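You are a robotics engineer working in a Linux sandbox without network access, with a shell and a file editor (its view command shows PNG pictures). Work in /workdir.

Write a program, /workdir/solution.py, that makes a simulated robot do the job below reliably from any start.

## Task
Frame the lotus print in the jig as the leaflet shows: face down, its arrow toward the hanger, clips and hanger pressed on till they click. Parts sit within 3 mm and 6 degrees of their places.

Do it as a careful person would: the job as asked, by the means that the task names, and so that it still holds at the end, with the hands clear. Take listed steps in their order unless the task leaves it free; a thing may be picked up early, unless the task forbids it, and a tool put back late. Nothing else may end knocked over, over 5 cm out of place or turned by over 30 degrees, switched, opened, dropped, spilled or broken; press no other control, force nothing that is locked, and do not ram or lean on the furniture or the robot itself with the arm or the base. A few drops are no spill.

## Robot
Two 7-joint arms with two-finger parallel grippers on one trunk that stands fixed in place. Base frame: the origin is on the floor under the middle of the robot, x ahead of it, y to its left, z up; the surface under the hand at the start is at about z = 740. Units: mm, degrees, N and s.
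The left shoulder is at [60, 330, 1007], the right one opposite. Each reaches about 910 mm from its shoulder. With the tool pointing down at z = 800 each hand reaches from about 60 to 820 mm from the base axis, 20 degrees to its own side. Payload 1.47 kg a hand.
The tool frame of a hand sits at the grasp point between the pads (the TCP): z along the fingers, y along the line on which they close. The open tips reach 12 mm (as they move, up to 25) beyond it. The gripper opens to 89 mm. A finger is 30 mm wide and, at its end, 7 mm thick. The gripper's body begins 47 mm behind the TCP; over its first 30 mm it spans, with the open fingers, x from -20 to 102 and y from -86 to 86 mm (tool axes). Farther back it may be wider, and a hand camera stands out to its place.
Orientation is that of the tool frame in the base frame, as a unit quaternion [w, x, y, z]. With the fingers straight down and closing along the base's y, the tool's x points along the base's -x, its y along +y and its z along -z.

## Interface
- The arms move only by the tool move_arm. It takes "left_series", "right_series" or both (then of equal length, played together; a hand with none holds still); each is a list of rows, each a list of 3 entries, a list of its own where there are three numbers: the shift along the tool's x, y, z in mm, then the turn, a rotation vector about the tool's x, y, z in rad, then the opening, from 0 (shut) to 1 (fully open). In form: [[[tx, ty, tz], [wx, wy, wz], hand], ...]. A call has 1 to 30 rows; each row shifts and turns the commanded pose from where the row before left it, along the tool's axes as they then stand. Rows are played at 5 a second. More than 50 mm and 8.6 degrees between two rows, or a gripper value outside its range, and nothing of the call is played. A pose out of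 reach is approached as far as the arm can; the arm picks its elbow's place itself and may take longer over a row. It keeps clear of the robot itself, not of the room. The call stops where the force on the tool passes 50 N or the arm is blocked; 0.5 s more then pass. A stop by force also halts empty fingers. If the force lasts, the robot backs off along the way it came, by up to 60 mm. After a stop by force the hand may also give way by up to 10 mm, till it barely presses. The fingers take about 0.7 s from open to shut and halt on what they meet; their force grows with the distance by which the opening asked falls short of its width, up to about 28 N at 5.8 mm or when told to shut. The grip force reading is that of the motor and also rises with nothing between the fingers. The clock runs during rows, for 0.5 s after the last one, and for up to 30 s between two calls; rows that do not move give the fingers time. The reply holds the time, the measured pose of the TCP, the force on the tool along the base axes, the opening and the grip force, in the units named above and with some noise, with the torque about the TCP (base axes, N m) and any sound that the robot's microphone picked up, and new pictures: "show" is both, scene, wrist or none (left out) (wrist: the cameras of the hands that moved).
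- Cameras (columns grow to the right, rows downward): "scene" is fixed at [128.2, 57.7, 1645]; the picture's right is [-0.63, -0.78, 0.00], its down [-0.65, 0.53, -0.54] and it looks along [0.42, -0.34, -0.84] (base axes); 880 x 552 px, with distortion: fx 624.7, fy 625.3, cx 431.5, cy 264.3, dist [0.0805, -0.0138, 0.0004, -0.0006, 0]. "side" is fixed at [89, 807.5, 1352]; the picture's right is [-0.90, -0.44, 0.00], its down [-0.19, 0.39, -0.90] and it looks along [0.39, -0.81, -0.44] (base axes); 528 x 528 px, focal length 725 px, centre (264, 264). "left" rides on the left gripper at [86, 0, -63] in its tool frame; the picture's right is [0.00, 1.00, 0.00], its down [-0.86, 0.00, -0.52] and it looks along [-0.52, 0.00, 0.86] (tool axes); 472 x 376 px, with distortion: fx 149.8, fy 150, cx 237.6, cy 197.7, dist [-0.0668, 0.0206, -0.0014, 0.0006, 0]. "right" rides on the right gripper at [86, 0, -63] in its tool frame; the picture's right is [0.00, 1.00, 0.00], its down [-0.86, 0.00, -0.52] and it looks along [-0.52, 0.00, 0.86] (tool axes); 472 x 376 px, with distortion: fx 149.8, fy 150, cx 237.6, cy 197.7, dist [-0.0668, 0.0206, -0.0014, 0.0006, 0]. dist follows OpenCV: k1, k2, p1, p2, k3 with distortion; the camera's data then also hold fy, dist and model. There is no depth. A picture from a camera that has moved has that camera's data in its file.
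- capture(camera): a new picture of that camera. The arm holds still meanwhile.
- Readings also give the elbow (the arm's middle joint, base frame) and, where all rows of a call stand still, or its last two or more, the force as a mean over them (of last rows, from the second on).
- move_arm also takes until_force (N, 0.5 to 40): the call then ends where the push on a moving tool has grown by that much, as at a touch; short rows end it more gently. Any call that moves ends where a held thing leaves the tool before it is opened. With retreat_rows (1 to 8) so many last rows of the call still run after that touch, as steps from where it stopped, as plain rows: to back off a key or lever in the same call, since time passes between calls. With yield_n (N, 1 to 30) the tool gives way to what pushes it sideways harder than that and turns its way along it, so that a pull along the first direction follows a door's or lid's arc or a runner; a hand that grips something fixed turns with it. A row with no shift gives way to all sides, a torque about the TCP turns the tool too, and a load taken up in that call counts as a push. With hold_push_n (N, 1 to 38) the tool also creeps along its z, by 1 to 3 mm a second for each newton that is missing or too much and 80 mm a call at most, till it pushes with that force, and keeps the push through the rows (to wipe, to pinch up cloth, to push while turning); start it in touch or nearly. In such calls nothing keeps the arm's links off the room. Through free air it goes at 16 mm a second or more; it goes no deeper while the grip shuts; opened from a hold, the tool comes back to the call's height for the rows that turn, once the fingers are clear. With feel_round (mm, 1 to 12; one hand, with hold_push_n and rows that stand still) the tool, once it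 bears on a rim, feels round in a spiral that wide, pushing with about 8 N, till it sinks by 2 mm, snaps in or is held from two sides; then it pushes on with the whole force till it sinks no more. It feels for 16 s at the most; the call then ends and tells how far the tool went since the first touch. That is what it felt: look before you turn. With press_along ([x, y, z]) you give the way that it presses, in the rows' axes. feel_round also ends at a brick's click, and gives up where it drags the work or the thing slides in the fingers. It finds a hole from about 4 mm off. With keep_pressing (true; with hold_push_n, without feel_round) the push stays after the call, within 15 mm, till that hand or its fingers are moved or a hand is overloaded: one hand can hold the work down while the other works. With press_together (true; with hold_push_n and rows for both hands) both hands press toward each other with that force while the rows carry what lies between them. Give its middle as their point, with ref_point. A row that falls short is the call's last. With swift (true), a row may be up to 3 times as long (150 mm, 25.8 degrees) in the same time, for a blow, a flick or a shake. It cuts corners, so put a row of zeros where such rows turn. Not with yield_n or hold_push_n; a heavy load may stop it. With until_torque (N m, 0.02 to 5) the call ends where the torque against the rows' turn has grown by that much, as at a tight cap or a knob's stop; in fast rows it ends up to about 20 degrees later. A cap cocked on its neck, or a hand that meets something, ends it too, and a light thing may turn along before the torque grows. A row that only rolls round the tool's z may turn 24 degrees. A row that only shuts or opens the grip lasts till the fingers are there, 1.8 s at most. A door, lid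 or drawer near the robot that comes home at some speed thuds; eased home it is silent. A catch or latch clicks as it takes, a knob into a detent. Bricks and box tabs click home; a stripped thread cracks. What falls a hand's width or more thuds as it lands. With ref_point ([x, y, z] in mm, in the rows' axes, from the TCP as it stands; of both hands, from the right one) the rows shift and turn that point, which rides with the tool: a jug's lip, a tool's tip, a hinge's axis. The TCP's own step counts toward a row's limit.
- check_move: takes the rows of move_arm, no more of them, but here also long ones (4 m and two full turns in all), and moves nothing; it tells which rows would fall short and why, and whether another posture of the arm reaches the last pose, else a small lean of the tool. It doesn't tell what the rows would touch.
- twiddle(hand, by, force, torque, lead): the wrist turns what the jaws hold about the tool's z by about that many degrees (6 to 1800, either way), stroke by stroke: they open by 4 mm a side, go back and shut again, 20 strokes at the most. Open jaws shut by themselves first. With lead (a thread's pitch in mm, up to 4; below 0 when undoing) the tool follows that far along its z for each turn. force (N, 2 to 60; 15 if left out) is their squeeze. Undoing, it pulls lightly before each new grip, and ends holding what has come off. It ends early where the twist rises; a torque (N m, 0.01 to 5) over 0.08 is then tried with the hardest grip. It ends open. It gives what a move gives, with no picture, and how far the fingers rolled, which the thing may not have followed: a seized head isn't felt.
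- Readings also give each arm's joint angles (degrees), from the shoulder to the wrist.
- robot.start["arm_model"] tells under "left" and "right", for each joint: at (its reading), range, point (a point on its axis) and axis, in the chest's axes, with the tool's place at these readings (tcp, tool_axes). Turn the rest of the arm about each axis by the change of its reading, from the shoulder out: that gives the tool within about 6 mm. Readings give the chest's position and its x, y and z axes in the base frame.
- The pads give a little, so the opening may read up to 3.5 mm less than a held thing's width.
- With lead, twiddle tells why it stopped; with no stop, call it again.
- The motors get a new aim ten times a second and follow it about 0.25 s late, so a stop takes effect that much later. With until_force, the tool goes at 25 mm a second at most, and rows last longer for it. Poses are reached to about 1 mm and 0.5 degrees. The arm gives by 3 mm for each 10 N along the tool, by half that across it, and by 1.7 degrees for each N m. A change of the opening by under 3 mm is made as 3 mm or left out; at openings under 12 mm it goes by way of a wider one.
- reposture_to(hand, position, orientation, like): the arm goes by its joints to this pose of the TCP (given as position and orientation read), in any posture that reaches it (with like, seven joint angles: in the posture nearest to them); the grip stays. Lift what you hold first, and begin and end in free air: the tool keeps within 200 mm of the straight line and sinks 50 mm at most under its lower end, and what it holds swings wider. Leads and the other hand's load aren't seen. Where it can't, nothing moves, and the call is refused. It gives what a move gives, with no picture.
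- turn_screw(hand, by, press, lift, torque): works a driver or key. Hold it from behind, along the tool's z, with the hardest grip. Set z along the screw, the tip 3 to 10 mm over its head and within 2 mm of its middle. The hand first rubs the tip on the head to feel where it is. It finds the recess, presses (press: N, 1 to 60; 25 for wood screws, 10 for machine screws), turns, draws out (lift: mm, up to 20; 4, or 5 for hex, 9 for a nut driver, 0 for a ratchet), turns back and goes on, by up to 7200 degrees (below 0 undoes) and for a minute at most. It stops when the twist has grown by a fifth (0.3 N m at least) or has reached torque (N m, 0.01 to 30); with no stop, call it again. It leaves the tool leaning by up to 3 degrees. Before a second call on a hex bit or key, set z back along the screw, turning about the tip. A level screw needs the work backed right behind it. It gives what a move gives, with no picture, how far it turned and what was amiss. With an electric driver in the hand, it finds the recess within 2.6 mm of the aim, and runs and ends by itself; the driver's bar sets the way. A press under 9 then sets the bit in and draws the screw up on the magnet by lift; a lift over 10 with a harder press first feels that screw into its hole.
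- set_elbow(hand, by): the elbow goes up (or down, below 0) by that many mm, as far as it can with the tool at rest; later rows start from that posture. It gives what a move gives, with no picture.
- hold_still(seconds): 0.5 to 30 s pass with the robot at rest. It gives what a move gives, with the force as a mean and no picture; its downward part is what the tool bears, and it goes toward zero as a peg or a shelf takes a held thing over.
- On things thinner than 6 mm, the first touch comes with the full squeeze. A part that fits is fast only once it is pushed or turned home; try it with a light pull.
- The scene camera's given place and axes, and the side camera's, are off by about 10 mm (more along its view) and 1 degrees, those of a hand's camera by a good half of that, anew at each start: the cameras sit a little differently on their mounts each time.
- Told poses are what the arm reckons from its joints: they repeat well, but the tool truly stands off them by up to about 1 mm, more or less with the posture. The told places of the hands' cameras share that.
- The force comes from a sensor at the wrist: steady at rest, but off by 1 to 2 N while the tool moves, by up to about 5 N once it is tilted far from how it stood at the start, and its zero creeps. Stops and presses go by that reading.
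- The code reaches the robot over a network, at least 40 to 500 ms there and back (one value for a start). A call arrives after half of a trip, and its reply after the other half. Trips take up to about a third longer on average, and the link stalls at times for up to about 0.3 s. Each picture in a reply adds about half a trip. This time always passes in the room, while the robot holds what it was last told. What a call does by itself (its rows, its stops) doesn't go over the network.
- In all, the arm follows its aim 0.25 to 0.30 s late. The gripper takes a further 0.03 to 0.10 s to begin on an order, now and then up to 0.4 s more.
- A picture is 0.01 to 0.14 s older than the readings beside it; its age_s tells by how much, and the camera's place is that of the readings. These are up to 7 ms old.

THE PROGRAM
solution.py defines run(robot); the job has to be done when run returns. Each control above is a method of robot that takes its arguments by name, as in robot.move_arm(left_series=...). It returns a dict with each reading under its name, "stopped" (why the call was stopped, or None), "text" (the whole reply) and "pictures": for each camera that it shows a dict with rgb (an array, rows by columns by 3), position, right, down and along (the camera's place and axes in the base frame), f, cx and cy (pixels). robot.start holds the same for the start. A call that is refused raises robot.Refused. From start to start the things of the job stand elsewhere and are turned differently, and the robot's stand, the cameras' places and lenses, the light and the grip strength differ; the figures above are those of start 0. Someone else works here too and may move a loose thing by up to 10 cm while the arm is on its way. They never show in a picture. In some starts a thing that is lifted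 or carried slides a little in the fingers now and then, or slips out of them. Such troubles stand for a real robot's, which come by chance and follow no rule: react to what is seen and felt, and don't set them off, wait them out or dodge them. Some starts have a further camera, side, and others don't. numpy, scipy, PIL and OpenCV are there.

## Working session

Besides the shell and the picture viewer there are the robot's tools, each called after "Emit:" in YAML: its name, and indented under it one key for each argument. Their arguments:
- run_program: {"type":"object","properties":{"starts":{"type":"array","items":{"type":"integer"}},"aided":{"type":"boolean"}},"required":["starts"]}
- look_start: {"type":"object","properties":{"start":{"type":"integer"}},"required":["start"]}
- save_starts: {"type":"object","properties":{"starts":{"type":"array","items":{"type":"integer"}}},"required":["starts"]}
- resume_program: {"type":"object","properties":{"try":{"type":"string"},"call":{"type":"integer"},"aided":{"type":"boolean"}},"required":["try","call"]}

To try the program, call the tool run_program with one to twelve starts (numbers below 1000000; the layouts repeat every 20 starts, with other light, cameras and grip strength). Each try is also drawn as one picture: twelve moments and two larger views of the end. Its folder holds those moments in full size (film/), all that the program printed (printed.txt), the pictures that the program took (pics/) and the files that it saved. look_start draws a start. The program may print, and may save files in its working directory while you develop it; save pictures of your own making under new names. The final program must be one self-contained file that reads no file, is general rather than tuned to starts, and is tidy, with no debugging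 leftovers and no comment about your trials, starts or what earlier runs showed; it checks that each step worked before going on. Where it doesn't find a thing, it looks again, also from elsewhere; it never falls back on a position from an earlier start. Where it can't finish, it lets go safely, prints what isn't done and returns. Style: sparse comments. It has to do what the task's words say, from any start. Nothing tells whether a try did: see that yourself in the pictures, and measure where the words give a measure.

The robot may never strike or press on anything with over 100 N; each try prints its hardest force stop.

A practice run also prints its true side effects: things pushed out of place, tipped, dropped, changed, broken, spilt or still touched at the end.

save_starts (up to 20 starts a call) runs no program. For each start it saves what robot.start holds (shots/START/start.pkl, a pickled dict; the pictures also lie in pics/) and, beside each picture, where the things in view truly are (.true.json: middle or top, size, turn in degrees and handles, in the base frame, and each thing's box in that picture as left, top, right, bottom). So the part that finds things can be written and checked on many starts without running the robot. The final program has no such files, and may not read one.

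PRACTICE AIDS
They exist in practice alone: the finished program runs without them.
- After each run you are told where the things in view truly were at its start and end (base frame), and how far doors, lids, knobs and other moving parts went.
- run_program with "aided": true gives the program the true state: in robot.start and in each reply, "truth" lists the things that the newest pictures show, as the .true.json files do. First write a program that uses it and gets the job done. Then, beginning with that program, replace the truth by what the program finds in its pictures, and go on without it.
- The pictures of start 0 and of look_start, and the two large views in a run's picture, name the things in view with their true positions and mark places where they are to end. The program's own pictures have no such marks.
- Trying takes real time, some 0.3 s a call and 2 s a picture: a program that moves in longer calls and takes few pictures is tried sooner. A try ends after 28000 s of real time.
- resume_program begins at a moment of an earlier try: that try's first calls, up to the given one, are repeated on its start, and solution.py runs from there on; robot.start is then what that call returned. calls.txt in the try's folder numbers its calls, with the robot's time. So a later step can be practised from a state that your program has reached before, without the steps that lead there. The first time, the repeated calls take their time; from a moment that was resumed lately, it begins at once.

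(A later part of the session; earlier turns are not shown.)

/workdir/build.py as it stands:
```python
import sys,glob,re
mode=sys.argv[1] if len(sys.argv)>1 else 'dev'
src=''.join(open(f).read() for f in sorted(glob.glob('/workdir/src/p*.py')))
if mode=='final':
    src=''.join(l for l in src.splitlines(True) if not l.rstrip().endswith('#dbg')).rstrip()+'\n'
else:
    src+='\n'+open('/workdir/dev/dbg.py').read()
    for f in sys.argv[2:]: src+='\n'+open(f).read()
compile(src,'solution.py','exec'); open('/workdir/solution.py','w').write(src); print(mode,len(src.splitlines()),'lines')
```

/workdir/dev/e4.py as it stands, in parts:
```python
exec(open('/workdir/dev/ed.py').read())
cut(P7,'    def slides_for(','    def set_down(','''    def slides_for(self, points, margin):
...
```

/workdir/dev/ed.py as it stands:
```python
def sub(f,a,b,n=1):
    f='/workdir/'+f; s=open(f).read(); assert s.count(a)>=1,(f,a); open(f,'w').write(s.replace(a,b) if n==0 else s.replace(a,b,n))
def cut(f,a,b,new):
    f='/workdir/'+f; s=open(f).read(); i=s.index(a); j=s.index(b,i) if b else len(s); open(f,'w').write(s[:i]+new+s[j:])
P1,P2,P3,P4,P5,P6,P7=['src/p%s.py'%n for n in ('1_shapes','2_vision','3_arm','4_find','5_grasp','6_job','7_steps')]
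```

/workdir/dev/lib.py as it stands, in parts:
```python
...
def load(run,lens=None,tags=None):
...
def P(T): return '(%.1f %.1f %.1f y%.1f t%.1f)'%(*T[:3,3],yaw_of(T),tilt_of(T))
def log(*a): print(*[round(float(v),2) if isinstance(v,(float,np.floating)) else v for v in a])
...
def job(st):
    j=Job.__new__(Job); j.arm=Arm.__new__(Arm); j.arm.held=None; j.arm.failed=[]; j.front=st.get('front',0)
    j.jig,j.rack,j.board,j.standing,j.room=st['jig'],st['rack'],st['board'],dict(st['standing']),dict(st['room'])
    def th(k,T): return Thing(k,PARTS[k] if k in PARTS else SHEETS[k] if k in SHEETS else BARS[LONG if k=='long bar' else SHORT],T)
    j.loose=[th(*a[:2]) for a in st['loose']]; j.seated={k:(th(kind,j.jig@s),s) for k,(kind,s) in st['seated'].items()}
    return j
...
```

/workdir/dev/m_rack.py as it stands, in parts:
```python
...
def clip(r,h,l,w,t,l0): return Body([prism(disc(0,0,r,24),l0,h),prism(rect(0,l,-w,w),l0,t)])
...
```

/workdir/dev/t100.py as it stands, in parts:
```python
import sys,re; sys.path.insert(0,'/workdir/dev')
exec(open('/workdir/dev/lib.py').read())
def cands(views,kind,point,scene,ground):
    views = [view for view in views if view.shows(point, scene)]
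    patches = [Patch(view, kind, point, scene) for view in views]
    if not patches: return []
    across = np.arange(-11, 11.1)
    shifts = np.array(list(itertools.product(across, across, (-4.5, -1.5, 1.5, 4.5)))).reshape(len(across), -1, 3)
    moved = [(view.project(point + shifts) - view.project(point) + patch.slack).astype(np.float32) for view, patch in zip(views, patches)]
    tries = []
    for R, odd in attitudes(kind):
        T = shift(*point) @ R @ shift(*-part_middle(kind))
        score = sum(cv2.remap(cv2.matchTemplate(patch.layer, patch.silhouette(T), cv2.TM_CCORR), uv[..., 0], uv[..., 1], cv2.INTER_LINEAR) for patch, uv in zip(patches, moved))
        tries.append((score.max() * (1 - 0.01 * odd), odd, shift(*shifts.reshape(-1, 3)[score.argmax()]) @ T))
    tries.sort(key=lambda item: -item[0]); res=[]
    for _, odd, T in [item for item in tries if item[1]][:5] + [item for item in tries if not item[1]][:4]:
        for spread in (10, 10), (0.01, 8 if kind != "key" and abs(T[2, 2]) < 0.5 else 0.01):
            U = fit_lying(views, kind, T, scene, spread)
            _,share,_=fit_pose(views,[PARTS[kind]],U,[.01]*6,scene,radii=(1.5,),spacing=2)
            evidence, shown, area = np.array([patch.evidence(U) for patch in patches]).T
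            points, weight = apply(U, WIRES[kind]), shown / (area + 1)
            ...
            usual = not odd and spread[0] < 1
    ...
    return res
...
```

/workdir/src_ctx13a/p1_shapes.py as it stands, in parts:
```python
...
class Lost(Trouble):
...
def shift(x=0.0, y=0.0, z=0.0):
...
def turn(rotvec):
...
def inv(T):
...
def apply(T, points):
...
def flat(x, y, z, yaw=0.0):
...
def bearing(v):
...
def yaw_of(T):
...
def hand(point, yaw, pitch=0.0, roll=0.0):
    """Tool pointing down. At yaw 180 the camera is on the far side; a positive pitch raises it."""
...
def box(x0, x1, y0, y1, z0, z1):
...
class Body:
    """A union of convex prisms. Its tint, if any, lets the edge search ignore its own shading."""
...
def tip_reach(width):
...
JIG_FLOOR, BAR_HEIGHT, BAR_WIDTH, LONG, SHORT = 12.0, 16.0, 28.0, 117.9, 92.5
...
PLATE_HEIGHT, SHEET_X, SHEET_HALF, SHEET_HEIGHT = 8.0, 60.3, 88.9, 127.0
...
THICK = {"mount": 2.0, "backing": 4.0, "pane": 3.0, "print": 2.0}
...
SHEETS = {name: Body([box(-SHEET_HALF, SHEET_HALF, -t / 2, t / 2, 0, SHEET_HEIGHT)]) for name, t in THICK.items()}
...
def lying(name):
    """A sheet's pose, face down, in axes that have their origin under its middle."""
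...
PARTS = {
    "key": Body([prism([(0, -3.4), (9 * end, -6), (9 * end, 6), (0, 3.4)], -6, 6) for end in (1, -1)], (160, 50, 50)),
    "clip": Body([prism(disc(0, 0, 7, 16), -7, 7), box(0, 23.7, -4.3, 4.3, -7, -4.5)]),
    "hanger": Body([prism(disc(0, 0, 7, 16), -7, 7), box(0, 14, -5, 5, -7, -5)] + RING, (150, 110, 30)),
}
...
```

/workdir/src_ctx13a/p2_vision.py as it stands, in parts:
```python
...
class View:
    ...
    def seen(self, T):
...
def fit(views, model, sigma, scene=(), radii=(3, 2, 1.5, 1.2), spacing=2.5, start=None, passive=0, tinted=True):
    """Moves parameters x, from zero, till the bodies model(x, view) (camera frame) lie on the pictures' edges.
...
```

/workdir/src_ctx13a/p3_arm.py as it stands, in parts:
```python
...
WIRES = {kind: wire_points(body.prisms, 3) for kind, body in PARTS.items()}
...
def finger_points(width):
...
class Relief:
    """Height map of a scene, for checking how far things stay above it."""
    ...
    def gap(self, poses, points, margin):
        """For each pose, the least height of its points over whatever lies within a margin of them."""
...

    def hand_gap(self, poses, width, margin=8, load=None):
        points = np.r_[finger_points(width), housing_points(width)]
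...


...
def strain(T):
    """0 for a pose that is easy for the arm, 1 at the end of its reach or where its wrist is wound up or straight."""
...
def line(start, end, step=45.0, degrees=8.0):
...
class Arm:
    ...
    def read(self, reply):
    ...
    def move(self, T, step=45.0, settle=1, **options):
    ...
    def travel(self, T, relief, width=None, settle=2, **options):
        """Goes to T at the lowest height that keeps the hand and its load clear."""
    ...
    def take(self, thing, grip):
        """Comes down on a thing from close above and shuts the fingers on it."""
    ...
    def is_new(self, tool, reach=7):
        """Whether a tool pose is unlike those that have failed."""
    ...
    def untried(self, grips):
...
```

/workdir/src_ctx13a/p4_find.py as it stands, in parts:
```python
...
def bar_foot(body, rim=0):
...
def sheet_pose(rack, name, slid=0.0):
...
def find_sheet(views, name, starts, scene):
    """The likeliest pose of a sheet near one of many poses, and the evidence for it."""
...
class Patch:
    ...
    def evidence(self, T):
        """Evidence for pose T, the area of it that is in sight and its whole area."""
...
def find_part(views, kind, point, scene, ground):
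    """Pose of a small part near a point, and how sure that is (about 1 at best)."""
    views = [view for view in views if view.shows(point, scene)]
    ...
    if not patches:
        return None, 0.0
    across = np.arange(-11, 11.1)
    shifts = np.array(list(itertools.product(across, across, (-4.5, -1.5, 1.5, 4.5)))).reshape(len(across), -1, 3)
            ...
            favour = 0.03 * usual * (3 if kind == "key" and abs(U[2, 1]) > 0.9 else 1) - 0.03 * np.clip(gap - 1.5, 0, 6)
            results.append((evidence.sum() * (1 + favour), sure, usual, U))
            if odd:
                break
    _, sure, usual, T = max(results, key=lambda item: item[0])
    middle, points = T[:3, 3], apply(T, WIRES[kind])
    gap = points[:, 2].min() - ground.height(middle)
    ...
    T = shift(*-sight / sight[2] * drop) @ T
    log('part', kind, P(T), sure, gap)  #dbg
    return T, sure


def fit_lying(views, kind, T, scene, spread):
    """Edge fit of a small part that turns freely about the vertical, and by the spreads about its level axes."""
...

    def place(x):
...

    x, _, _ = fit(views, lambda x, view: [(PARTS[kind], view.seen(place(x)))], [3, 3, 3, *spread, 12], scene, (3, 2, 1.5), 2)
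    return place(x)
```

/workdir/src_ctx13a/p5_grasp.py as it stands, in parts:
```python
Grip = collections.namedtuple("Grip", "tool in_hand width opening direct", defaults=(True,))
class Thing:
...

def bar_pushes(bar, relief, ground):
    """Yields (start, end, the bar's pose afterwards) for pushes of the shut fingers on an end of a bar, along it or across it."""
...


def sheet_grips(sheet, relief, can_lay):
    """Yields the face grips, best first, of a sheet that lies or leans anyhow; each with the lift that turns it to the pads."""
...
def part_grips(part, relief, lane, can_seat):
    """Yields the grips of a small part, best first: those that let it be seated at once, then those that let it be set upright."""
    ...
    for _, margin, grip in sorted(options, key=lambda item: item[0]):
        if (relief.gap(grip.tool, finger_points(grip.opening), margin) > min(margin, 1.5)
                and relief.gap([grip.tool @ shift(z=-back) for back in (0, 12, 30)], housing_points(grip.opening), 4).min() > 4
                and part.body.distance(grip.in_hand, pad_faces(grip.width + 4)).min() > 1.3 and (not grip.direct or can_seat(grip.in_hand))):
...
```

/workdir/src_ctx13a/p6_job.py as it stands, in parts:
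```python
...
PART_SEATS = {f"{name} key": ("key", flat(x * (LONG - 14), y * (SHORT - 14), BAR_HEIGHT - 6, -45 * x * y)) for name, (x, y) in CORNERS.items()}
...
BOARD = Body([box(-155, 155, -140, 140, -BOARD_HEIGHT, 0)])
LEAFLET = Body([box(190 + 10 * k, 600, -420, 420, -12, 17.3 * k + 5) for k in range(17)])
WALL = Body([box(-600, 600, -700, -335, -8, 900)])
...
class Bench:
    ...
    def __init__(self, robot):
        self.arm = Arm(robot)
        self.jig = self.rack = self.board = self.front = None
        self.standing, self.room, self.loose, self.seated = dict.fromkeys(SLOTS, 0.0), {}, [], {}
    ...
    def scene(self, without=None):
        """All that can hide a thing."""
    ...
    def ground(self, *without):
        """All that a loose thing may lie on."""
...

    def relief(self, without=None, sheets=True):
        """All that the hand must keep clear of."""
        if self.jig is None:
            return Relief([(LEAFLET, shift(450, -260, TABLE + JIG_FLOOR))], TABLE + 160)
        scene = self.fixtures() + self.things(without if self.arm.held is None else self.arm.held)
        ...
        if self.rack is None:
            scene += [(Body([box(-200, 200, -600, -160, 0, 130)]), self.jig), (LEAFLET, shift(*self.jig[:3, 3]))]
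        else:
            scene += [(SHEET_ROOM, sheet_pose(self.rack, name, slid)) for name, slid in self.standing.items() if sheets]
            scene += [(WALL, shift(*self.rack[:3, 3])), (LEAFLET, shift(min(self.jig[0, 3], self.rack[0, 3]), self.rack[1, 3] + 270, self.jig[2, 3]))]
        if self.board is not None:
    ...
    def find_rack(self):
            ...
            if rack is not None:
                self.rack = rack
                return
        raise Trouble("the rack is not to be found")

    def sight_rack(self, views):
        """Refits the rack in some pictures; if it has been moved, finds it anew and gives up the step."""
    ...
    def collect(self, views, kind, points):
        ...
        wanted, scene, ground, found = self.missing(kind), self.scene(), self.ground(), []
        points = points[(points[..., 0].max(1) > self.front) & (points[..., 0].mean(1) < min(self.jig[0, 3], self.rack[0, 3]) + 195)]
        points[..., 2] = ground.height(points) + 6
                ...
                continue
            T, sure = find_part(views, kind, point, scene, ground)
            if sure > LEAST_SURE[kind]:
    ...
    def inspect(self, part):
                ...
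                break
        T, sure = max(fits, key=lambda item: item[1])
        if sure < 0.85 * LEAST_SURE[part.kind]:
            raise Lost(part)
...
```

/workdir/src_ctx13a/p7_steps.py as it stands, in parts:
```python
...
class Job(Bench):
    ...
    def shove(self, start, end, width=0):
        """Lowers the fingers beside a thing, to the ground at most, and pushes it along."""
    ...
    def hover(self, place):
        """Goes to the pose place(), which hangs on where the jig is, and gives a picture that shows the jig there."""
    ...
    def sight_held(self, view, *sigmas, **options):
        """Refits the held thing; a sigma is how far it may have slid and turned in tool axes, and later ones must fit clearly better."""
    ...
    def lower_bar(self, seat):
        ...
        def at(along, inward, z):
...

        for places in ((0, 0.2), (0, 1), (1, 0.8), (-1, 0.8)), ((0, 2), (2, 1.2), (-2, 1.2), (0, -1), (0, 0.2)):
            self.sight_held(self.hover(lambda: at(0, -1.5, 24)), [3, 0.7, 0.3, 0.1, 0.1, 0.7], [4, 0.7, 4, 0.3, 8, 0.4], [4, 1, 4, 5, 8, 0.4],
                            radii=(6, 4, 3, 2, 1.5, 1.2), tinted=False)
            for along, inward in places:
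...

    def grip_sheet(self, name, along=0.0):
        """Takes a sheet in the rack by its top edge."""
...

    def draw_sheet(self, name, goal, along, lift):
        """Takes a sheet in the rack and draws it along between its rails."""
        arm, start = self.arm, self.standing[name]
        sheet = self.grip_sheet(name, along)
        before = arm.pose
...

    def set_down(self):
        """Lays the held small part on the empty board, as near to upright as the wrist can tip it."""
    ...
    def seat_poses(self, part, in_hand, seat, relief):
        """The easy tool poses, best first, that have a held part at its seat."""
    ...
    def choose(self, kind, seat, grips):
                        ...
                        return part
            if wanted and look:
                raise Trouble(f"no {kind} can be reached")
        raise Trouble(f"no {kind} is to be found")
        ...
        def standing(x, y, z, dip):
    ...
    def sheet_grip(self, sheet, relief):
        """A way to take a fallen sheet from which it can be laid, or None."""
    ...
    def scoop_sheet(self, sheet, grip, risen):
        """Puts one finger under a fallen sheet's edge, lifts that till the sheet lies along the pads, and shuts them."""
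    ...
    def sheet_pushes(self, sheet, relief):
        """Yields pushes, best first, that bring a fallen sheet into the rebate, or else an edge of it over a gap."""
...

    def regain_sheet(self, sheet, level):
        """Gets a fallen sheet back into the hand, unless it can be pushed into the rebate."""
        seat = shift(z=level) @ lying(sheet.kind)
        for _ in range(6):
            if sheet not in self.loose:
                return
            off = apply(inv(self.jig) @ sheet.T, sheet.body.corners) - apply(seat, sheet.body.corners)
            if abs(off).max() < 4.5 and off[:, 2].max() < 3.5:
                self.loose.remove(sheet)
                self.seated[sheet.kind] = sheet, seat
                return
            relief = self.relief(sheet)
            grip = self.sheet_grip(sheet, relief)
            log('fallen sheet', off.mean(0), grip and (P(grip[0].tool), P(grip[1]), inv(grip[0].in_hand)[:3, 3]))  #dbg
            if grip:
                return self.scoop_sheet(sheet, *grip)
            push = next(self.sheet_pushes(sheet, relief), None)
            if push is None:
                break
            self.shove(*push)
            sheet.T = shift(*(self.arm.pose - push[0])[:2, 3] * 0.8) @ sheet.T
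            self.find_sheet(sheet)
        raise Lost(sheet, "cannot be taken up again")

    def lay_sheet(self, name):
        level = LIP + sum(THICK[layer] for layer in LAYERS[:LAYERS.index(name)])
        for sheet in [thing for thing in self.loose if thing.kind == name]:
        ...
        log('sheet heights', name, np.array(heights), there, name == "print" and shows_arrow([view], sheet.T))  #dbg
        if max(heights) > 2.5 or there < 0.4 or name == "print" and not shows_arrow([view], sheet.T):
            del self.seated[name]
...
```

```bash
cd /workdir && python3 - <<'E'
exec(open('/workdir/dev/ed.py').read())
# bars: no roll level, wider search along
sub(P7,"""((0, 2), (2, 1.2), (-2, 1.2), (0, -1), (0, 0.2)):
            self.sight_held(self.hover(lambda: at(0, -1.5, 24)), [3, 0.7, 0.3, 0.1, 0.1, 0.7], [4, 0.7, 4, 0.3, 8, 0.4], [4, 1, 4, 5, 8, 0.4],
                            radii=(6, 4, 3, 2, 1.5, 1.2), tinted=False)""",
"""((0, 2), (2, 1.2), (-2, 1.2), (4.5, 1), (-4.5, 1), (0, -1), (0, 0.2)):
            self.sight_held(self.hover(lambda: at(0, -1.5, 24)), [3, 0.7, 0.3, 0.1, 0.1, 0.7], [4, 0.7, 4, 0.3, 8, 0.4],
                            radii=(6, 4, 3, 2, 1.5, 1.2), tinted=False)""")
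# sheets: pitch for far reach
cut(P7,"    def grip_sheet(","    def draw_sheet(",'''    def grip_sheet(self, name, along, goal):
        """Takes a sheet in the rack by its top edge, with the wrist leaning back if the sheet is far off or has to go there."""
        arm, sheet = self.arm, Thing(name, SHEETS[name], None)
        far = shift(z=45) @ sheet_pose(self.rack, name, max(goal, self.standing[name]))
        grips = [hand((along, 0, SHEET_HEIGHT - 13), 180, pitch) @ shift(z=-tip_reach(THICK[name])) for pitch in (0, 8, 16)]
        G = min(grips, key=lambda G: max(strain(far @ G), 1.1))
        self.sight_rack([arm.travel(shift(z=45) @ sheet_pose(self.rack, name, self.standing[name]) @ G, self.relief(), 44, look=True)])
        sheet.T = sheet_pose(self.rack, name, self.standing[name])
        arm.move(shift(z=18) @ sheet.T @ G)
        arm.take(sheet, Grip(sheet.T @ G, inv(G), THICK[name], 44))
        return sheet

''')
sub(P7,"sheet = self.grip_sheet(name, along)","sheet = self.grip_sheet(name, along, goal)")
# regain
cut(P7,"    def regain_sheet(","    def lay_sheet(",'''    def regain_sheet(self, sheet, level):
        """Gets a fallen sheet back into the hand, unless it can be pushed into the rebate."""
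        seat = shift(z=level) @ lying(sheet.kind)
        for pushes in range(7):
            if sheet not in self.loose:
                return
            off = apply(inv(self.jig) @ sheet.T, sheet.body.corners) - apply(seat, sheet.body.corners)
            if abs(off).max() < 4.5 and off[:, 2].max() < 3.5:
                break
            relief = self.relief(sheet)
            grip = self.sheet_grip(sheet, relief)
            log('fallen sheet', off.mean(0), grip and (P(grip[0].tool), P(grip[1]), inv(grip[0].in_hand)[:3, 3]))  #dbg
            if grip:
                return self.scoop_sheet(sheet, *grip)
            push = next(self.sheet_pushes(sheet, relief), None) if pushes < 6 else None
            if push is None:
                if abs(off[:, :2]).max() < 4.5:
                    break
                raise Lost(sheet, "cannot be taken up again")
            self.shove(*push)
            sheet.T = shift(*(self.arm.pose - push[0])[:2, 3] * 0.8) @ sheet.T
            self.find_sheet(sheet)
        self.loose.remove(sheet)
        self.seated[sheet.kind] = sheet, seat

''')
sub(P7,"if max(heights) > 2.5 or","if max(heights) > min(2.5, 0.35 * (BAR_HEIGHT - level)) or")
# leaflet
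sub(P6,"LEAFLET = Body([box(190 + 10 * k, 600, -420, 420, -12, 17.3 * k + 5) for k in range(17)])","LEAFLET = Body([box(10 * k, 410, -420, 420, -12, 17.3 * k + 5) for k in range(17)])")
sub(P6,"self.jig = self.rack = self.board = self.front = None","self.jig = self.rack = self.board = self.front = self.back = None")
sub(P6,"Relief([(LEAFLET, shift(450, -260,","Relief([(LEAFLET, shift(640, -260,")
sub(P6,"(LEAFLET, shift(*self.jig[:3, 3]))]","(LEAFLET, shift(*self.jig[:3, 3] + 190 * X))]")
sub(P6,"shift(min(self.jig[0, 3], self.rack[0, 3]), self.rack[1, 3] + 270,","shift(self.leaflet_foot(), self.rack[1, 3] + 270,")
sub(P6,"< min(self.jig[0, 3], self.rack[0, 3]) + 195)]","< self.leaflet_foot() + 5)]")
sub(P6,"""                self.rack = rack
                return
""","""                self.rack, self.back = rack, self.back or min(self.jig[0, 3], rack[0, 3]) + 190
                return
""")
sub(P6,"    def relief(self, without",'''    def leaflet_foot(self):
        """How far ahead the leaflet may begin: some way behind where jig and rack first stood, and clear of them now."""
        return max(self.back, self.jig[0, 3] + 141, self.rack[0, 3] + 163)

    def relief(self, without''')
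# pushes
cut(P5,"def bar_pushes(","def sheet_grips(",'''def finger_push(thing, point, way, distance, relief):
    """Start and end of a push of the shut fingers' tips through a point of a thing, or None."""
    for yaw in bearing(way) + np.array([90, 270, 0, 180]):
        T = hand(point + Z * tip_reach(0), yaw)
        start = next(U for U in (shift(*-back * way) @ T for back in itertools.count(0, 2)) if thing.body.distance(thing.T, apply(U, finger_points(0))).min() > 3.5)
        end = shift(*(distance + 4) * way) @ start
        if max(strain(start), strain(end)) < 0.9 and relief.hand_gap(line(start, end, 4), 0, 2).min() > 1:
            return start, end
    return None


def bar_pushes(bar, relief, ground):
    """Yields (start, end, the bar's pose afterwards) for pushes on an end of a bar, along it or across it."""
    half, foot, level = bar.body.corners[:, 0].max(), bar_foot(bar.body), flat(*bar.T[:3, 3], yaw_of(bar.T))
    moves = [((end * (half - 14), y), -end * X, distance) for end in (1, -1) for y in (14, 4, 24, -8) for distance in (45, 90)]
    moves += [((end * (half - inset), 14), side * Y, distance) for end in (1, -1) for side in (1, -1) for inset in (32, 14, 0) for distance in (25, 45, 80)]
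    for (x, y), way, distance in moves:
        pivot = level @ shift(-0.41 * half * np.sign(x), 14)
        swing = pivot @ turn(Z * np.degrees(np.arctan(way[1] * distance / (x + 0.41 * half * np.sign(x))))) @ inv(pivot)
        after = swing @ shift(*level[:3, 0] * way[0] * distance) @ bar.T
        if ground.lets_slide(bar.T, after, foot):
            push = finger_push(bar, apply(bar.T, (x, y, BAR_HEIGHT)) - 8 * Z, level[:3, :3] @ way, distance, relief)
            if push:
                yield *push, after


def part_pushes(part, relief, lane):
    """Yields (start, end, the part's pose afterwards) for pushes on a small part, short and low ones first."""
    wire = WIRES[part.kind]
    middle = np.r_[part.T[:2, 3], apply(part.T, wire)[:, 2].min()]
    for distance, angle in itertools.product((15, 30, 50), range(0, 360, 30)):
        way = apply(turn(Z * angle), lane)
        after = shift(*way * distance) @ part.T
        if relief.lets_slide(part.T, after, wire):
            points = [middle + height * Z + aside * np.cross(way, Z) for height in (3.5, 7, 10) for aside in (0, 6, -6, 12, -12)]
            push = next(filter(None, (finger_push(part, point, way, distance, relief) for point in points)), None)
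            if push:
                yield *push, after


''')
sub(P3,"    def hand_gap(self",'''    def lets_slide(self, start, end, points):
        """Whether a thing with these points meets no step on its way from one pose to another."""
        return self.gap(line(start, end, 5), points, 0).min() > min(self.gap(start, points, 0), 0) - 2

    def hand_gap(self''')
sub(P5,"""> min(margin, 1.5)
""","""> min(margin, 1.5) and relief.gap(grip.tool, finger_points(grip.width // 2), 0) > -0.5
""")
sub(P7,"    def set_down(self):",'''    def free_part(self, part, grips):
        """Pushes a small part to where it can be gripped, or else as far as it goes; tells whether there was a way."""
        before, push = part.T, None
        for *poses, part.T in list(part_pushes(part, self.relief(part), self.rack[:3, 0])):
            if self.arm.is_new(poses[0]):
                push = poses
                if next(grips(part), None):
                    break
        part.T = before
        log('free part', P(before), push and (P(push[0]), P(push[1])))  #dbg
        if push:
            self.shove(*push)
            part.T = shift(*(self.arm.pose - push[0])[:2, 3] * 0.85) @ before
        return bool(push)

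    def set_down(self):''')
sub(P7,"""            if wanted and look:
""","""            for part in at_seat + wanted:
                if self.free_part(part, grips):
                    return part
            if wanted and look:
""")
sub('dev/lib.py',"j.front=st.get('front',0)","j.front=st.get('front',0); j.back=st.get('back') or (st['rack'] is not None and min(st['jig'][0,3],st['rack'][0,3])+190)")
E
cat dev/dbg.py; cat /tmp/o0 /tmp/o1; pgrep -f t100.py
```

```text
import pickle, time, traceback, os
np.set_printoptions(suppress=True, linewidth=200, precision=2)
RESUME=None
class D: tag=''; n=0; calls=0; f=None; t0=time.time(); robot=None; truth={}
def log(*a):
    if D.f is None: D.f=open('log.txt','w')
    print('[c%d p%d]'%(D.calls,D.n),*[round(float(v),2) if isinstance(v,(float,np.floating)) else v for v in a],file=D.f,flush=True)
def P(T): return '(%.1f %.1f %.1f y%.1f t%.1f)'%(*T[:3,3],yaw_of(T),tilt_of(T))
class Spy:
    def __init__(s,robot):
        s._r=robot; s.start=robot.start; s.Refused=robot.Refused; D.cf=open('moves.txt','w')
    def __getattr__(s,name):
        f=getattr(s._r,name)
        def g(**kw):
            t=time.time(); D.calls+=1; r=f(**kw)
            if 'right_position' in r:
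                o={k:v for k,v in kw.items() if not k.endswith('series')}
                extra={k:v for k,v in r.items() if not k.startswith(('left','right','chest')) and k not in('text','pictures','truth','stopped','time_s')}
                print(D.calls,name,len(kw.get('right_series',[])),o,'t',r['time_s'],r['right_position'],'w',r['right_grip_width'],r['right_finger_force'],'F',r['right_ft_force'],'M',r['right_moment'],'J',np.round(r['right_joint angles']).astype(int),'E',np.round(r['right_elbow']).astype(int),'STOP '+str(r['stopped']) if r['stopped'] else '',extra or '','%.1fs'%(time.time()-t),file=D.cf,flush=True)
            if D.calls==3 or 'click' in r.get('text','') or kw.get('feel_round'): print('   TEXT',[l for l in r['text'].splitlines() if not l.startswith(('left','right','chest','truth'))][:6] if D.calls>3 else '',file=D.cf,flush=True)
            if r.get('truth'): D.truth=r['truth']
            return r
        return g
_vi=View.__init__
def _view_init(self,picture,reading,width,lens):
    _vi(self,picture,reading,width,lens); self.n=D.n
    os.makedirs('views',exist_ok=True); pickle.dump((dict(picture),width,D.tag,D.truth,reading,_state()),open('views/%03d.pkl'%D.n,'wb')); D.n+=1
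View.__init__=_view_init

D.job=None
def _state():
    j=D.job
    if j is None: return None
    f=lambda t:(t.kind,t.T.copy(),None if t.in_hand is None else t.in_hand.copy())
    import inspect
    return dict(front=j.front,jig=j.jig,rack=j.rack,board=j.board,lens=dict(j.arm.lens),standing=dict(j.standing),room=dict(j.room),loose=[f(t) for t in j.loose],seated={k:(t.kind,s) for k,(t,s) in j.seated.items()},held=f(j.arm.held) if j.arm.held else None,stack=[q.function for q in inspect.stack(0)[2:9]][::-1])
_ji=Bench.__init__
def _job_init(self,robot):
    cv2.setNumThreads(1); _ji(self,Spy(robot)); D.job=self
Bench.__init__=_job_init

_play=Arm.play
def _play2(self,poses,settle=0,look=False,**o):
    poses=list(poses); r=_play(self,poses,settle,look,**o)
    if poses and not self.reply['stopped']: print('   ERR',D.calls,settle,(self.pose-poses[-1])[:3,3].round(2),rotvec_of(inv(poses[-1])@self.pose).round(2),file=D.cf)
    return r
Arm.play=_play2
def ckpt(job,name):
    st=_state(); st['calls']=D.calls+getattr(D,'base',0); st['asked']=job.arm.asked
    os.makedirs('ckpt',exist_ok=True); pickle.dump(st,open('ckpt/%s.pkl'%name.replace(' ','_'),'wb')); log('CKPT',name,st['calls'])
def _thing(k,T=None,ih=None):
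    t=Thing(k,PARTS[k] if k in PARTS else SHEETS[k] if k in SHEETS else BARS[LONG if k=='long bar' else SHORT],T); t.in_hand=ih; return t
def restore(job,path):
    st=pickle.load(open(path,'rb')); job.jig,job.rack,job.board,job.standing=st['jig'],st['rack'],st['board'],st['standing']
    job.room={k:min(v,88) for k,v in st['room'].items()}; job.arm.lens.update(st['lens']); job.loose=[_thing(*a) for a in st['loose']]; job.seated={k:(_thing(kind,job.jig@s),s) for k,(kind,s) in st['seated'].items()}
    job.front=st.get('front',job.rack[0,3]-199); job.arm.asked=st['asked']; D.base=st['calls']
def truth(*names):
    T=D.truth['things'] if isinstance(D.truth,dict) else D.truth
    return [(t['name'],t['centre'],t['yaw'],t['tilt']) for t in T if any(n in t['name'] for n in names)]
```

```bash
cd /workdir && sed -i "s/return dict(front=j.front,/return dict(front=j.front,back=j.back,/; s/job.front=st.get('front',job.rack\[0,3\]-199);/job.front=st.get('front',job.rack[0,3]-199); job.back=st.get('back') or job.rack[0,3]+190;/" dev/dbg.py && cat > dev/t101.py <<'E'
import sys; sys.path.insert(0,'/workdir/dev')
exec(open('/workdir/dev/lib.py').read())
D=pickle.load(open('/tmp/cands0.pkl','rb'))+pickle.load(open('/tmp/cands1.pkl','rb'))
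print(len(D))
def dist(kind,A,B):
    from scipy.spatial import cKDTree
    a,b=apply(A,WIRES[kind]),apply(B,WIRES[kind]); return max(cKDTree(a).query(b)[0].max(),cKDTree(b).query(a)[0].max())
for k in ('key','clip','hanger'):
    print(k,np.percentile([max(c,key=lambda r:r['ev']*(1+r['favour']))['share'] for _,_,kind,c in D if kind==k and c],[2,5,10,25,50,75]))
for name,n,kind,c in D:
    if not c: continue
    a=max(c,key=lambda r:r['ev']*(1+r['favour']))
    for w in (1.0,):
        b=max(c,key=lambda r:r['ev']*(1+r['favour']+w*(r['share']-0.8)))
        if dist(kind,a['U'],b['U'])>2: print(name,n,kind,w,'old',P(a['U']),round(a['ev']),round(a['share'],2),a['usual'],'new',P(b['U']),round(b['ev']),round(b['share'],2),b['usual'])
E
python3 dev/t101.py
```

```text
257
key [0.68 0.7  0.76 0.82 0.91 0.96]
clip [0.56 0.64 0.71 0.78 0.85 0.89]
hanger [0.61 0.65 0.67 0.71 0.75 0.81]
022_start72 113 clip 1.0 old (426.2 -23.2 767.7 y-85.1 t32.9) 930 0.49 False new (425.5 -22.2 768.3 y-78.5 t59.8) 963 0.65 False
022_start72 125 clip 1.0 old (418.5 -21.5 752.9 y-76.1 t89.5) 1276 0.69 True new (419.4 -21.7 755.0 y-78.6 t83.8) 1255 0.81 False
022_start84 97 clip 1.0 old (584.0 -409.2 757.0 y176.1 t6.7) 793 0.58 False new (583.9 -408.9 754.9 y175.9 t5.6) 763 0.68 False
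022_start87 36 key 1.0 old (334.2 -361.9 750.6 y80.0 t90.0) 967 0.8 True new (334.1 -361.8 750.3 y140.6 t90.0) 960 0.87 True
026_start87 48 key 1.0 old (597.5 -404.5 755.7 y-88.9 t15.7) 1049 0.74 False new (597.5 -405.5 757.4 y89.9 t0.0) 1040 0.9 True
026_start87 101 clip 1.0 old (437.9 27.7 753.6 y-110.4 t180.0) 1389 0.57 True new (437.9 27.4 754.2 y-123.5 t0.0) 1357 0.59 True
026_start92 121 clip 1.0 old (393.7 -366.1 747.8 y19.7 t90.4) 971 0.85 True new (393.7 -366.1 747.8 y20.1 t89.9) 960 0.86 True
026_start94 36 key 1.0 old (381.4 -511.6 749.2 y61.3 t90.0) 895 0.82 True new (381.3 -511.6 749.1 y143.5 t90.0) 888 0.86 True
026_start94 52 key 1.0 old (507.1 -577.4 755.1 y51.4 t6.0) 987 0.88 False new (507.3 -577.2 756.6 y51.3 t0.0) 984 0.91 True
022_start81 105 hanger 1.0 old (487.2 -747.4 747.5 y-171.6 t0.0) 1118 0.7 True new (487.0 -748.1 749.1 y-171.6 t6.8) 1132 0.77 False
022_start83 49 key 1.0 old (456.5 -457.1 756.1 y-23.1 t9.4) 938 0.88 False new (457.1 -457.3 756.4 y159.1 t1.9) 926 0.98 False
022_start90 72 clip 1.0 old (483.9 -323.0 747.4 y155.2 t90.7) 1139 0.87 True new (483.9 -322.8 747.8 y158.1 t94.0) 1145 0.94 False
026_start91 47 key 1.0 old (384.9 -482.5 750.9 y56.7 t90.0) 980 0.66 True new (385.2 -482.2 750.8 y44.7 t87.0) 982 0.82 False
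026_start91 122 clip 1.0 old (623.4 -230.1 775.0 y165.8 t88.9) 1057 0.76 True new (623.6 -230.0 775.0 y165.7 t85.2) 1084 0.85 False
026_start93 106 clip 1.0 old (541.5 -357.9 753.3 y-4.7 t30.3) 943 0.45 False new (541.7 -358.5 748.9 y-15.3 t177.9) 772 0.78 False
026_start93 188 hanger 1.0 old (449.6 -654.1 748.3 y49.7 t180.0) 1550 0.58 True new (451.3 -655.5 752.0 y59.7 t19.7) 1560 0.67 False
026_start97 38 key 1.0 old (532.6 -399.4 756.8 y-6.1 t9.6) 1261 0.56 False new (533.9 -399.5 755.6 y-6.8 t13.6) 1222 0.69 False
```

```bash
cd /workdir && python3 - <<'E'
exec(open('/workdir/dev/ed.py').read())
sub(P4,'''"""Pose of a small part near a point, and how sure that is (about 1 at best)."""''','''"""Pose of a small part near a point, how sure it is that one is there (about 1 at best), and the pose's merit."""''')
sub(P4,"        return None, 0.0\n    across","        return None, 0.0, 0.0\n    across")
sub(P4,"U = fit_lying(views, kind, T, scene, spread)","U, share = fit_lying(views, kind, T, scene, spread)")
sub(P4,"results.append((evidence.sum() * (1 + favour), sure, usual, U))","results.append((evidence.sum() * (1 + favour - 1.1 * np.clip(0.73 - share, 0, 0.4)), sure, usual, U))")
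sub(P4,"""    _, sure, usual, T = max(results, key=lambda item: item[0])
""","""    merit, _, usual, T = max(results, key=lambda item: item[0])
    sure = max(item[1] for item in results)
""")
sub(P4,"""    log('part', kind, P(T), sure, gap)  #dbg
    return T, sure""","""    log('part', kind, P(T), merit, sure, gap)  #dbg
    return T, sure, merit""")
sub(P4,"""    x, _, _ = fit(views, lambda x, view: [(PARTS[kind], view.seen(place(x)))], [3, 3, 3, *spread, 12], scene, (3, 2, 1.5), 2)
    return place(x)""","""    x, share, _ = fit(views, lambda x, view: [(PARTS[kind], view.seen(place(x)))], [3, 3, 3, *spread, 12], scene, (3, 2, 1.5), 2)
    return place(x), share[0]""")
sub(P6,"T, sure = find_part(views, kind, point, scene, ground)","T, sure, _ = find_part(views, kind, point, scene, ground)")
sub(P6,"T, sure = max(fits, key=lambda item: item[1])\n        if sure < 0.85","T, sure, _ = max(fits, key=lambda item: item[2])\n        if sure < 0.85")
E
grep -n "fit_lying\|find_part(" src/*.py; grep -h "\] part clip" runs/02[26]*/log.txt | awk '{s=$(NF-1); if (s<0.75) print s}' | sort -n | awk '{printf "%s ", $1}' | cut -c1-1500
```

```text
src/p4_find.py:391:def find_part(views, kind, point, scene, ground):
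src/p4_find.py:411:            U, share = fit_lying(views, kind, T, scene, spread)
src/p4_find.py:433:def fit_lying(views, kind, T, scene, spread):
src/p6_job.py:280:            T, sure, _ = find_part(views, kind, point, scene, ground)
src/p6_job.py:309:            fits.append(find_part(views, part.kind, spot, self.scene(part), ground))
0.19 0.2 0.21 0.29 0.3 0.31 0.37 0.43 0.53 0.53 0.55 0.58 0.58 0.58 0.59 0.63 0.64 0.65 0.67 0.68 0.68 0.68 0.69 0.69 0.7 0.71 0.71 0.71 0.72 0.73 0.73 0.73 0.74 0.74 0.74 
```

```bash
cd /workdir && python3 - <<'E'
exec(open('/workdir/dev/ed.py').read())
sub(P4,"results.append((evidence.sum() * (1 + favour - 1.1 * np.clip(0.73 - share, 0, 0.4)), sure, usual, U))","results.append((evidence.sum() * (1 + favour), 1 - 1.2 * np.clip(0.73 - share, 0, 0.4), sure, usual, U))")
sub(P4,"""    merit, _, usual, T = max(results, key=lambda item: item[0])
    sure = max(item[1] for item in results)
""","""    sure = max(results, key=lambda item: item[0])[2]
    evidence, sharp, _, usual, T = max(results, key=lambda item: item[0] * item[1])
""")
sub(P4,"""P(T), merit, sure, gap)  #dbg
    return T, sure, merit""","""P(T), round(evidence), sharp, sure, gap)  #dbg
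    return T, sure, evidence * sharp""")
E
cat > dev/t102.py <<'E'
import sys; sys.path.insert(0,'/workdir/dev')
exec(open('/workdir/dev/lib.py').read())
V={v.n:v for v in load('026_start93')}
for ns in (104,105),(110,111):
    views=[V[n] for n in ns]
    j=job(views[1].state)
    part=[t for t in j.loose if t.kind=='clip'][0]
    part.T,sure,_=find_part(views,'clip',part.middle,j.scene(part),j.ground())
    kind,seat=PART_SEATS['far left clip']
    def grips(part):
        relief=j.relief(part)
        return j.arm.untried(part_grips(part, relief, j.rack[:3, 0], lambda in_hand: j.seat_poses(part, in_hand, seat, relief)))
    t=time.time(); g=next(grips(part),None); print(g and (P(g.tool),g[2:]),time.time()-t)
    t=time.time(); L=list(part_pushes(part,j.relief(part),j.rack[:3,0])); print(len(L),time.time()-t)
    before=part.T
    for s,e,part.T in L:
        g=next(grips(part),None); print(P(s),P(e),P(part.T),g and (P(g.tool),g[2:]))
    part.T=before
E
python3 dev/t102.py
```

```text
part clip (541.5 -358.1 747.1 y-15.3 t177.9) 772 0.99 0.58 1.78
None 1.1185057163238525
6 1.7915122509002686
(517.5 -370.1 767.7 y-90.1 t180.0) (536.5 -370.1 767.7 y-90.1 t180.0) (556.5 -358.1 747.1 y-15.3 t177.9) None
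(583.5 -370.1 767.7 y89.9 t180.0) (564.5 -370.1 767.7 y89.9 t180.0) (526.5 -358.1 747.1 y-15.3 t177.9) ('(530.7 -370.7 773.7 y76.2 t143.9)', (np.float64(30.7), np.float64(35.7), False))
(517.5 -370.1 767.7 y-90.1 t180.0) (551.5 -370.1 767.7 y-90.1 t180.0) (571.5 -358.1 747.1 y-15.3 t177.9) None
(583.5 -370.1 767.7 y89.9 t180.0) (549.5 -370.1 767.7 y89.9 t180.0) (511.5 -358.1 747.1 y-15.3 t177.9) ('(515.7 -370.7 773.7 y76.2 t143.9)', (np.float64(30.7), np.float64(35.7), False))
(517.5 -370.1 767.7 y-90.1 t180.0) (571.5 -370.1 767.7 y-90.1 t180.0) (591.5 -358.2 747.1 y-15.3 t177.9) None
(583.5 -370.1 767.7 y89.9 t180.0) (529.5 -370.1 767.7 y89.9 t180.0) (491.5 -358.0 747.1 y-15.3 t177.9) ('(495.7 -370.7 773.7 y76.2 t143.9)', (np.float64(30.7), np.float64(35.7), False))
part clip (539.2 -359.1 746.9 y-25.6 t180.0) 1081 1.0 0.77 1.23
None 1.0944187641143799
7 1.4626576900482178
(515.2 -371.1 767.7 y-90.1 t180.0) (534.2 -371.1 767.7 y-90.1 t180.0) (554.2 -359.1 746.8 y-25.6 t180.0) None
(581.2 -371.2 767.7 y89.9 t180.0) (562.2 -371.1 767.7 y89.9 t180.0) (524.2 -359.1 746.8 y-25.6 t180.0) None
(515.2 -371.1 767.7 y-90.1 t180.0) (549.2 -371.1 767.7 y-90.1 t180.0) (569.2 -359.1 746.8 y-25.6 t180.0) None
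(574.3 -386.4 774.2 y-30.1 t180.0) (544.9 -369.3 774.2 y-30.1 t180.0) (513.3 -344.1 746.8 y-25.6 t180.0) None
(581.2 -371.2 767.7 y89.9 t180.0) (547.2 -371.1 767.7 y89.9 t180.0) (509.2 -359.1 746.8 y-25.6 t180.0) None
(515.2 -371.1 767.7 y-90.1 t180.0) (569.2 -371.1 767.7 y-90.1 t180.0) (589.2 -359.2 746.8 y-25.6 t180.0) None
(581.2 -371.2 767.7 y89.9 t180.0) (527.2 -371.1 767.7 y89.9 t180.0) (489.2 -359.1 746.8 y-25.6 t180.0) None
```

```bash
cd /workdir && python3 - <<'E'
exec(open('/workdir/dev/ed.py').read())
sub(P5,"itertools.product((15, 30, 50), range(0, 360, 30))","itertools.product((15, 30, 50, 80), range(0, 360, 30))")
sub(P5,"if relief.lets_slide(part.T, after, wire):","if relief.lets_slide(part.T, after, 0.7 * wire):")
sub(P7,"            if self.arm.is_new(poses[0]):\n","            if self.arm.is_new(poses[0]) and part.middle[0] > self.front + 30:\n")
E
python3 dev/t102.py
```

```text
part clip (541.5 -358.1 747.1 y-15.3 t177.9) 772 0.99 0.58 1.78
None 1.0222325325012207
8 1.1782166957855225
(517.5 -370.1 767.7 y-90.1 t180.0) (536.5 -370.1 767.7 y-90.1 t180.0) (556.5 -358.1 747.1 y-15.3 t177.9) None
(583.5 -370.1 767.7 y89.9 t180.0) (564.5 -370.1 767.7 y89.9 t180.0) (526.5 -358.1 747.1 y-15.3 t177.9) ('(530.7 -370.7 773.7 y76.2 t143.9)', (np.float64(30.7), np.float64(35.7), False))
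(517.5 -370.1 767.7 y-90.1 t180.0) (551.5 -370.1 767.7 y-90.1 t180.0) (571.5 -358.1 747.1 y-15.3 t177.9) None
(583.5 -370.1 767.7 y89.9 t180.0) (549.5 -370.1 767.7 y89.9 t180.0) (511.5 -358.1 747.1 y-15.3 t177.9) ('(515.7 -370.7 773.7 y76.2 t143.9)', (np.float64(30.7), np.float64(35.7), False))
(517.5 -370.1 767.7 y-90.1 t180.0) (571.5 -370.1 767.7 y-90.1 t180.0) (591.5 -358.2 747.1 y-15.3 t177.9) None
(583.5 -370.1 767.7 y89.9 t180.0) (529.5 -370.1 767.7 y89.9 t180.0) (491.5 -358.0 747.1 y-15.3 t177.9) ('(495.7 -370.7 773.7 y76.2 t143.9)', (np.float64(30.7), np.float64(35.7), False))
(517.5 -370.1 767.7 y-90.1 t180.0) (601.5 -370.2 767.7 y-90.1 t180.0) (621.5 -358.2 747.1 y-15.3 t177.9) ('(614.5 -354.5 769.9 y149.6 t168.0)', (14, 22, False))
(583.5 -370.1 767.7 y89.9 t180.0) (499.5 -370.1 767.7 y89.9 t180.0) (461.5 -358.0 747.1 y-15.3 t177.9) ('(465.7 -370.6 773.7 y76.2 t143.9)', (np.float64(30.7), np.float64(35.7), False))
part clip (539.2 -359.1 746.9 y-25.6 t180.0) 1081 1.0 0.77 1.23
None 1.0465292930603027
8 1.1725103855133057
(515.2 -371.1 767.7 y-90.1 t180.0) (534.2 -371.1 767.7 y-90.1 t180.0) (554.2 -359.1 746.8 y-25.6 t180.0) None
(581.2 -371.2 767.7 y89.9 t180.0) (562.2 -371.1 767.7 y89.9 t180.0) (524.2 -359.1 746.8 y-25.6 t180.0) None
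(515.2 -371.1 767.7 y-90.1 t180.0) (549.2 -371.1 767.7 y-90.1 t180.0) (569.2 -359.1 746.8 y-25.6 t180.0) None
(581.2 -371.2 767.7 y89.9 t180.0) (547.2 -371.1 767.7 y89.9 t180.0) (509.2 -359.1 746.8 y-25.6 t180.0) None
(515.2 -371.1 767.7 y-90.1 t180.0) (569.2 -371.1 767.7 y-90.1 t180.0) (589.2 -359.2 746.8 y-25.6 t180.0) None
(581.2 -371.2 767.7 y89.9 t180.0) (527.2 -371.1 767.7 y89.9 t180.0) (489.2 -359.1 746.8 y-25.6 t180.0) None
(515.2 -371.1 767.7 y-90.1 t180.0) (599.2 -371.2 767.7 y-90.1 t180.0) (619.2 -359.2 746.8 y-25.6 t180.0) ('(614.7 -357.1 770.2 y154.4 t168.0)', (14, 22, False))
(581.2 -371.2 767.7 y89.9 t180.0) (497.2 -371.1 767.7 y89.9 t180.0) (459.2 -359.0 746.8 y-25.6 t180.0) None
```

```bash
cd /workdir && cat dev/r20.py; grep -h CKPT runs/026_start98/log.txt | tail -3; grep -h CKPT runs/026_start80/log.txt | tail -3;  grep -h CKPT runs/026_start97/log.txt | tail -2; cat > dev/mkres.py <<'E'
import sys,pickle
# usage: mkres.py run:ckpt ...   -> dev/res.py
tab={}
for a in sys.argv[1:]:
    run,name=a.split(':'); p='/workdir/runs/%s/ckpt/%s.pkl'%(run,name); c=pickle.load(open(p,'rb'))['calls']
    t=[float(l.split()[1]) for l in open('/workdir/runs/%s/calls.txt'%run) if l.split()[0]==str(c)][0]
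    tab[t]=p; print(run,c,t)
open('/workdir/dev/res.py','w').write('''
_TAB=%r
_run0=run
def run(robot):
    global RESUME
    RESUME=_TAB[min(_TAB,key=lambda t:abs(t-robot.start['time_s']))]
    print(RESUME,robot.start['time_s'])
    _run0(robot)
'''%tab)
E
python3 dev/mkres.py 026_start93:far_left_clip 026_start97:print 026_start98:far_bar && python3 build.py dev dev/res.py
```

```text
RESUME='/workdir/runs/022_start82/ckpt/mount.pkl'
_restore=restore
def restore(job,path):
    _restore(job,path); job.standing.pop('mount'); D.base=198
    s=Thing('mount',SHEETS['mount'],job.jig@shift(z=7)@lying('mount')); job.arm.rise(35); job.find_sheet(s)
_as=Job.assemble
def _assemble(self):
    self.attempt(self.lay_sheet,'mount')
Job.assemble=_assemble
[c37 p25] CKPT left bar 37
[c47 p28] CKPT near bar 47
[c56 p31] CKPT far bar 56
[c203 p57] CKPT pane 203
[c257 p68] CKPT mount 257
[c284 p71] CKPT print 284
[c225 p63] CKPT mount 225
[c251 p66] CKPT print 251
026_start93 418 978.8
026_start97 251 579.6
026_start98 56 137.7
dev 2503 lines
```

Emit:
resume_program:
  try: "026_start93"
  call: 418

```text
start 93: the program ran to its end; ended at 1222 s after 108 calls; force stops 0; side effects: none; picture: runs/027_start93/film.png
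truly, at the start (base frame, mm): green framing jig middle [458.0, -240.0, 750.0], turned -90.0 degrees; long frame bar middle [490.0, 132.0, 756.0], turned -5.0 degrees; pinned short frame bar middle [485.0, 66.0, 756.0], turned -5.0 degrees; long frame bar middle [479.0, 0.0, 756.0], turned -5.0 degrees; plain short frame bar middle [474.0, -66.0, 754.0], turned -5.0 degrees; clear pane middle [518.0, -547.0, 812.0], turned 90.0 degrees; cream window mount middle [518.0, -427.0, 811.0], turned 90.0 degrees; lotus print middle [518.0, -607.0, 811.0], turned 90.0 degrees; brown backing board middle [518.0, -485.0, 811.0], turned 172.0 degrees; red dovetail key middle [522.0, -449.0, 754.0], turned 7.0 degrees; red dovetail key middle [282.0, -586.0, 746.0], turned 97.0 degrees; red dovetail key middle [382.0, -496.0, 754.0], turned -21.0 degrees; red dovetail key middle [291.0, -478.0, 750.0], turned 141.0 degrees; black frame clip middle [392.0, -416.0, 755.0], turned 99.0 degrees; black frame clip middle [551.0, -360.0, 747.0], turned 77.0 degrees; black frame clip middle [288.0, -437.0, 747.0], turned 166.0 degrees
truly, at the end (base frame, mm): green framing jig middle [458.0, -240.0, 750.0], turned -90.0 degrees; long frame bar middle [457.0, -163.0, 762.0], turned -180.0 degrees; pinned short frame bar middle [559.0, -240.0, 762.0], turned 90.0 degrees; long frame bar middle [459.0, -317.0, 762.0], turned 0.0 degrees; plain short frame bar middle [356.0, -239.0, 760.0], turned -90.0 degrees; clear pane middle [457.0, -242.0, 757.0], turned -90.0 degrees; cream window mount middle [459.0, -242.0, 760.0], turned -90.0 degrees; lotus print middle [457.0, -241.0, 762.0], turned -90.0 degrees; brown backing board middle [458.0, -241.0, 765.0], turned -90.0 degrees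; red dovetail key middle [561.0, -161.0, 762.0], turned -45.0 degrees; red dovetail key middle [354.0, -319.0, 762.0], turned 135.0 degrees; red dovetail key middle [563.0, -319.0, 762.0], turned -133.0 degrees; red dovetail key middle [353.0, -160.0, 762.0], turned -134.0 degrees; black frame clip middle [504.0, -307.0, 775.0], turned 0.0 degrees; black frame clip middle [502.0, -173.0, 775.0], turned 179.0 degrees; black frame clip middle [412.0, -173.0, 775.0], turned -180.0 degrees
/workdir/runs/026_start93/ckpt/far_left_clip.pkl 978.8
The print is framed.
```

Emit:
resume_program:
  try: "026_start97"
  call: 251

```text
start 97: the program ran to its end; ended at 1043 s after 228 calls; force stops 0; side effects: none; picture: runs/028_start97/film.png
truly, at the start (base frame, mm): green framing jig middle [608.0, -190.0, 750.0], turned -90.0 degrees; long frame bar middle [622.0, 182.0, 756.0], turned 6.0 degrees; pinned short frame bar middle [626.0, 128.0, 756.0], turned 5.0 degrees; long frame bar middle [636.0, 51.0, 756.0], turned 6.0 degrees; plain short frame bar middle [605.0, -11.0, 754.0], turned 11.0 degrees; clear pane middle [673.0, -505.0, 812.0], turned 88.0 degrees; cream window mount middle [677.0, -385.0, 811.0], turned 88.0 degrees; lotus print middle [671.0, -565.0, 811.0], turned 88.0 degrees; brown backing board middle [675.0, -444.0, 811.0], turned 174.0 degrees; red dovetail key middle [553.0, -436.0, 754.0], turned 136.0 degrees; red dovetail key middle [533.0, -400.0, 754.0], turned -6.0 degrees; red dovetail key middle [590.0, -355.0, 754.0], turned 162.0 degrees; red dovetail key middle [600.0, -527.0, 754.0], turned 68.0 degrees; black frame clip middle [532.0, -526.0, 755.0], turned 142.0 degrees; black frame clip middle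 [630.0, -342.0, 755.0], turned 1.0 degrees; black frame clip middle [456.0, -542.0, 755.0], turned 88.0 degrees
truly, at the end (base frame, mm): green framing jig middle [519.0, -199.0, 750.0], turned -90.0 degrees; long frame bar middle [519.0, -123.0, 762.0], turned -180.0 degrees; pinned short frame bar middle [621.0, -199.0, 762.0], turned 90.0 degrees; long frame bar middle [519.0, -276.0, 762.0], turned 0.0 degrees; plain short frame bar middle [417.0, -199.0, 760.0], turned -90.0 degrees; clear pane middle [521.0, -201.0, 757.0], turned -90.0 degrees; cream window mount middle [520.0, -201.0, 760.0], turned -90.0 degrees; lotus print middle [520.0, -201.0, 762.0], turned -90.0 degrees; brown backing board middle [518.0, -201.0, 765.0], turned -90.0 degrees; red dovetail key middle [414.0, -278.0, 762.0], turned -43.0 degrees; red dovetail key middle [415.0, -121.0, 762.0], turned -138.0 degrees; red dovetail key middle [623.0, -279.0, 762.0], turned -132.0 degrees; red dovetail key middle [623.0, -120.0, 762.0], turned -44.0 degrees; black frame clip middle [474.0, -266.0, 775.0], turned -2.0 degrees; black frame clip middle [565.0, -133.0, 775.0], turned -178.0 degrees; black frame clip middle [564.0, -266.0, 775.0], turned -1.0 degrees
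/workdir/runs/026_start97/ckpt/print.pkl 579.6
near right clip the clip does not turn on its pin
The print is framed.
```

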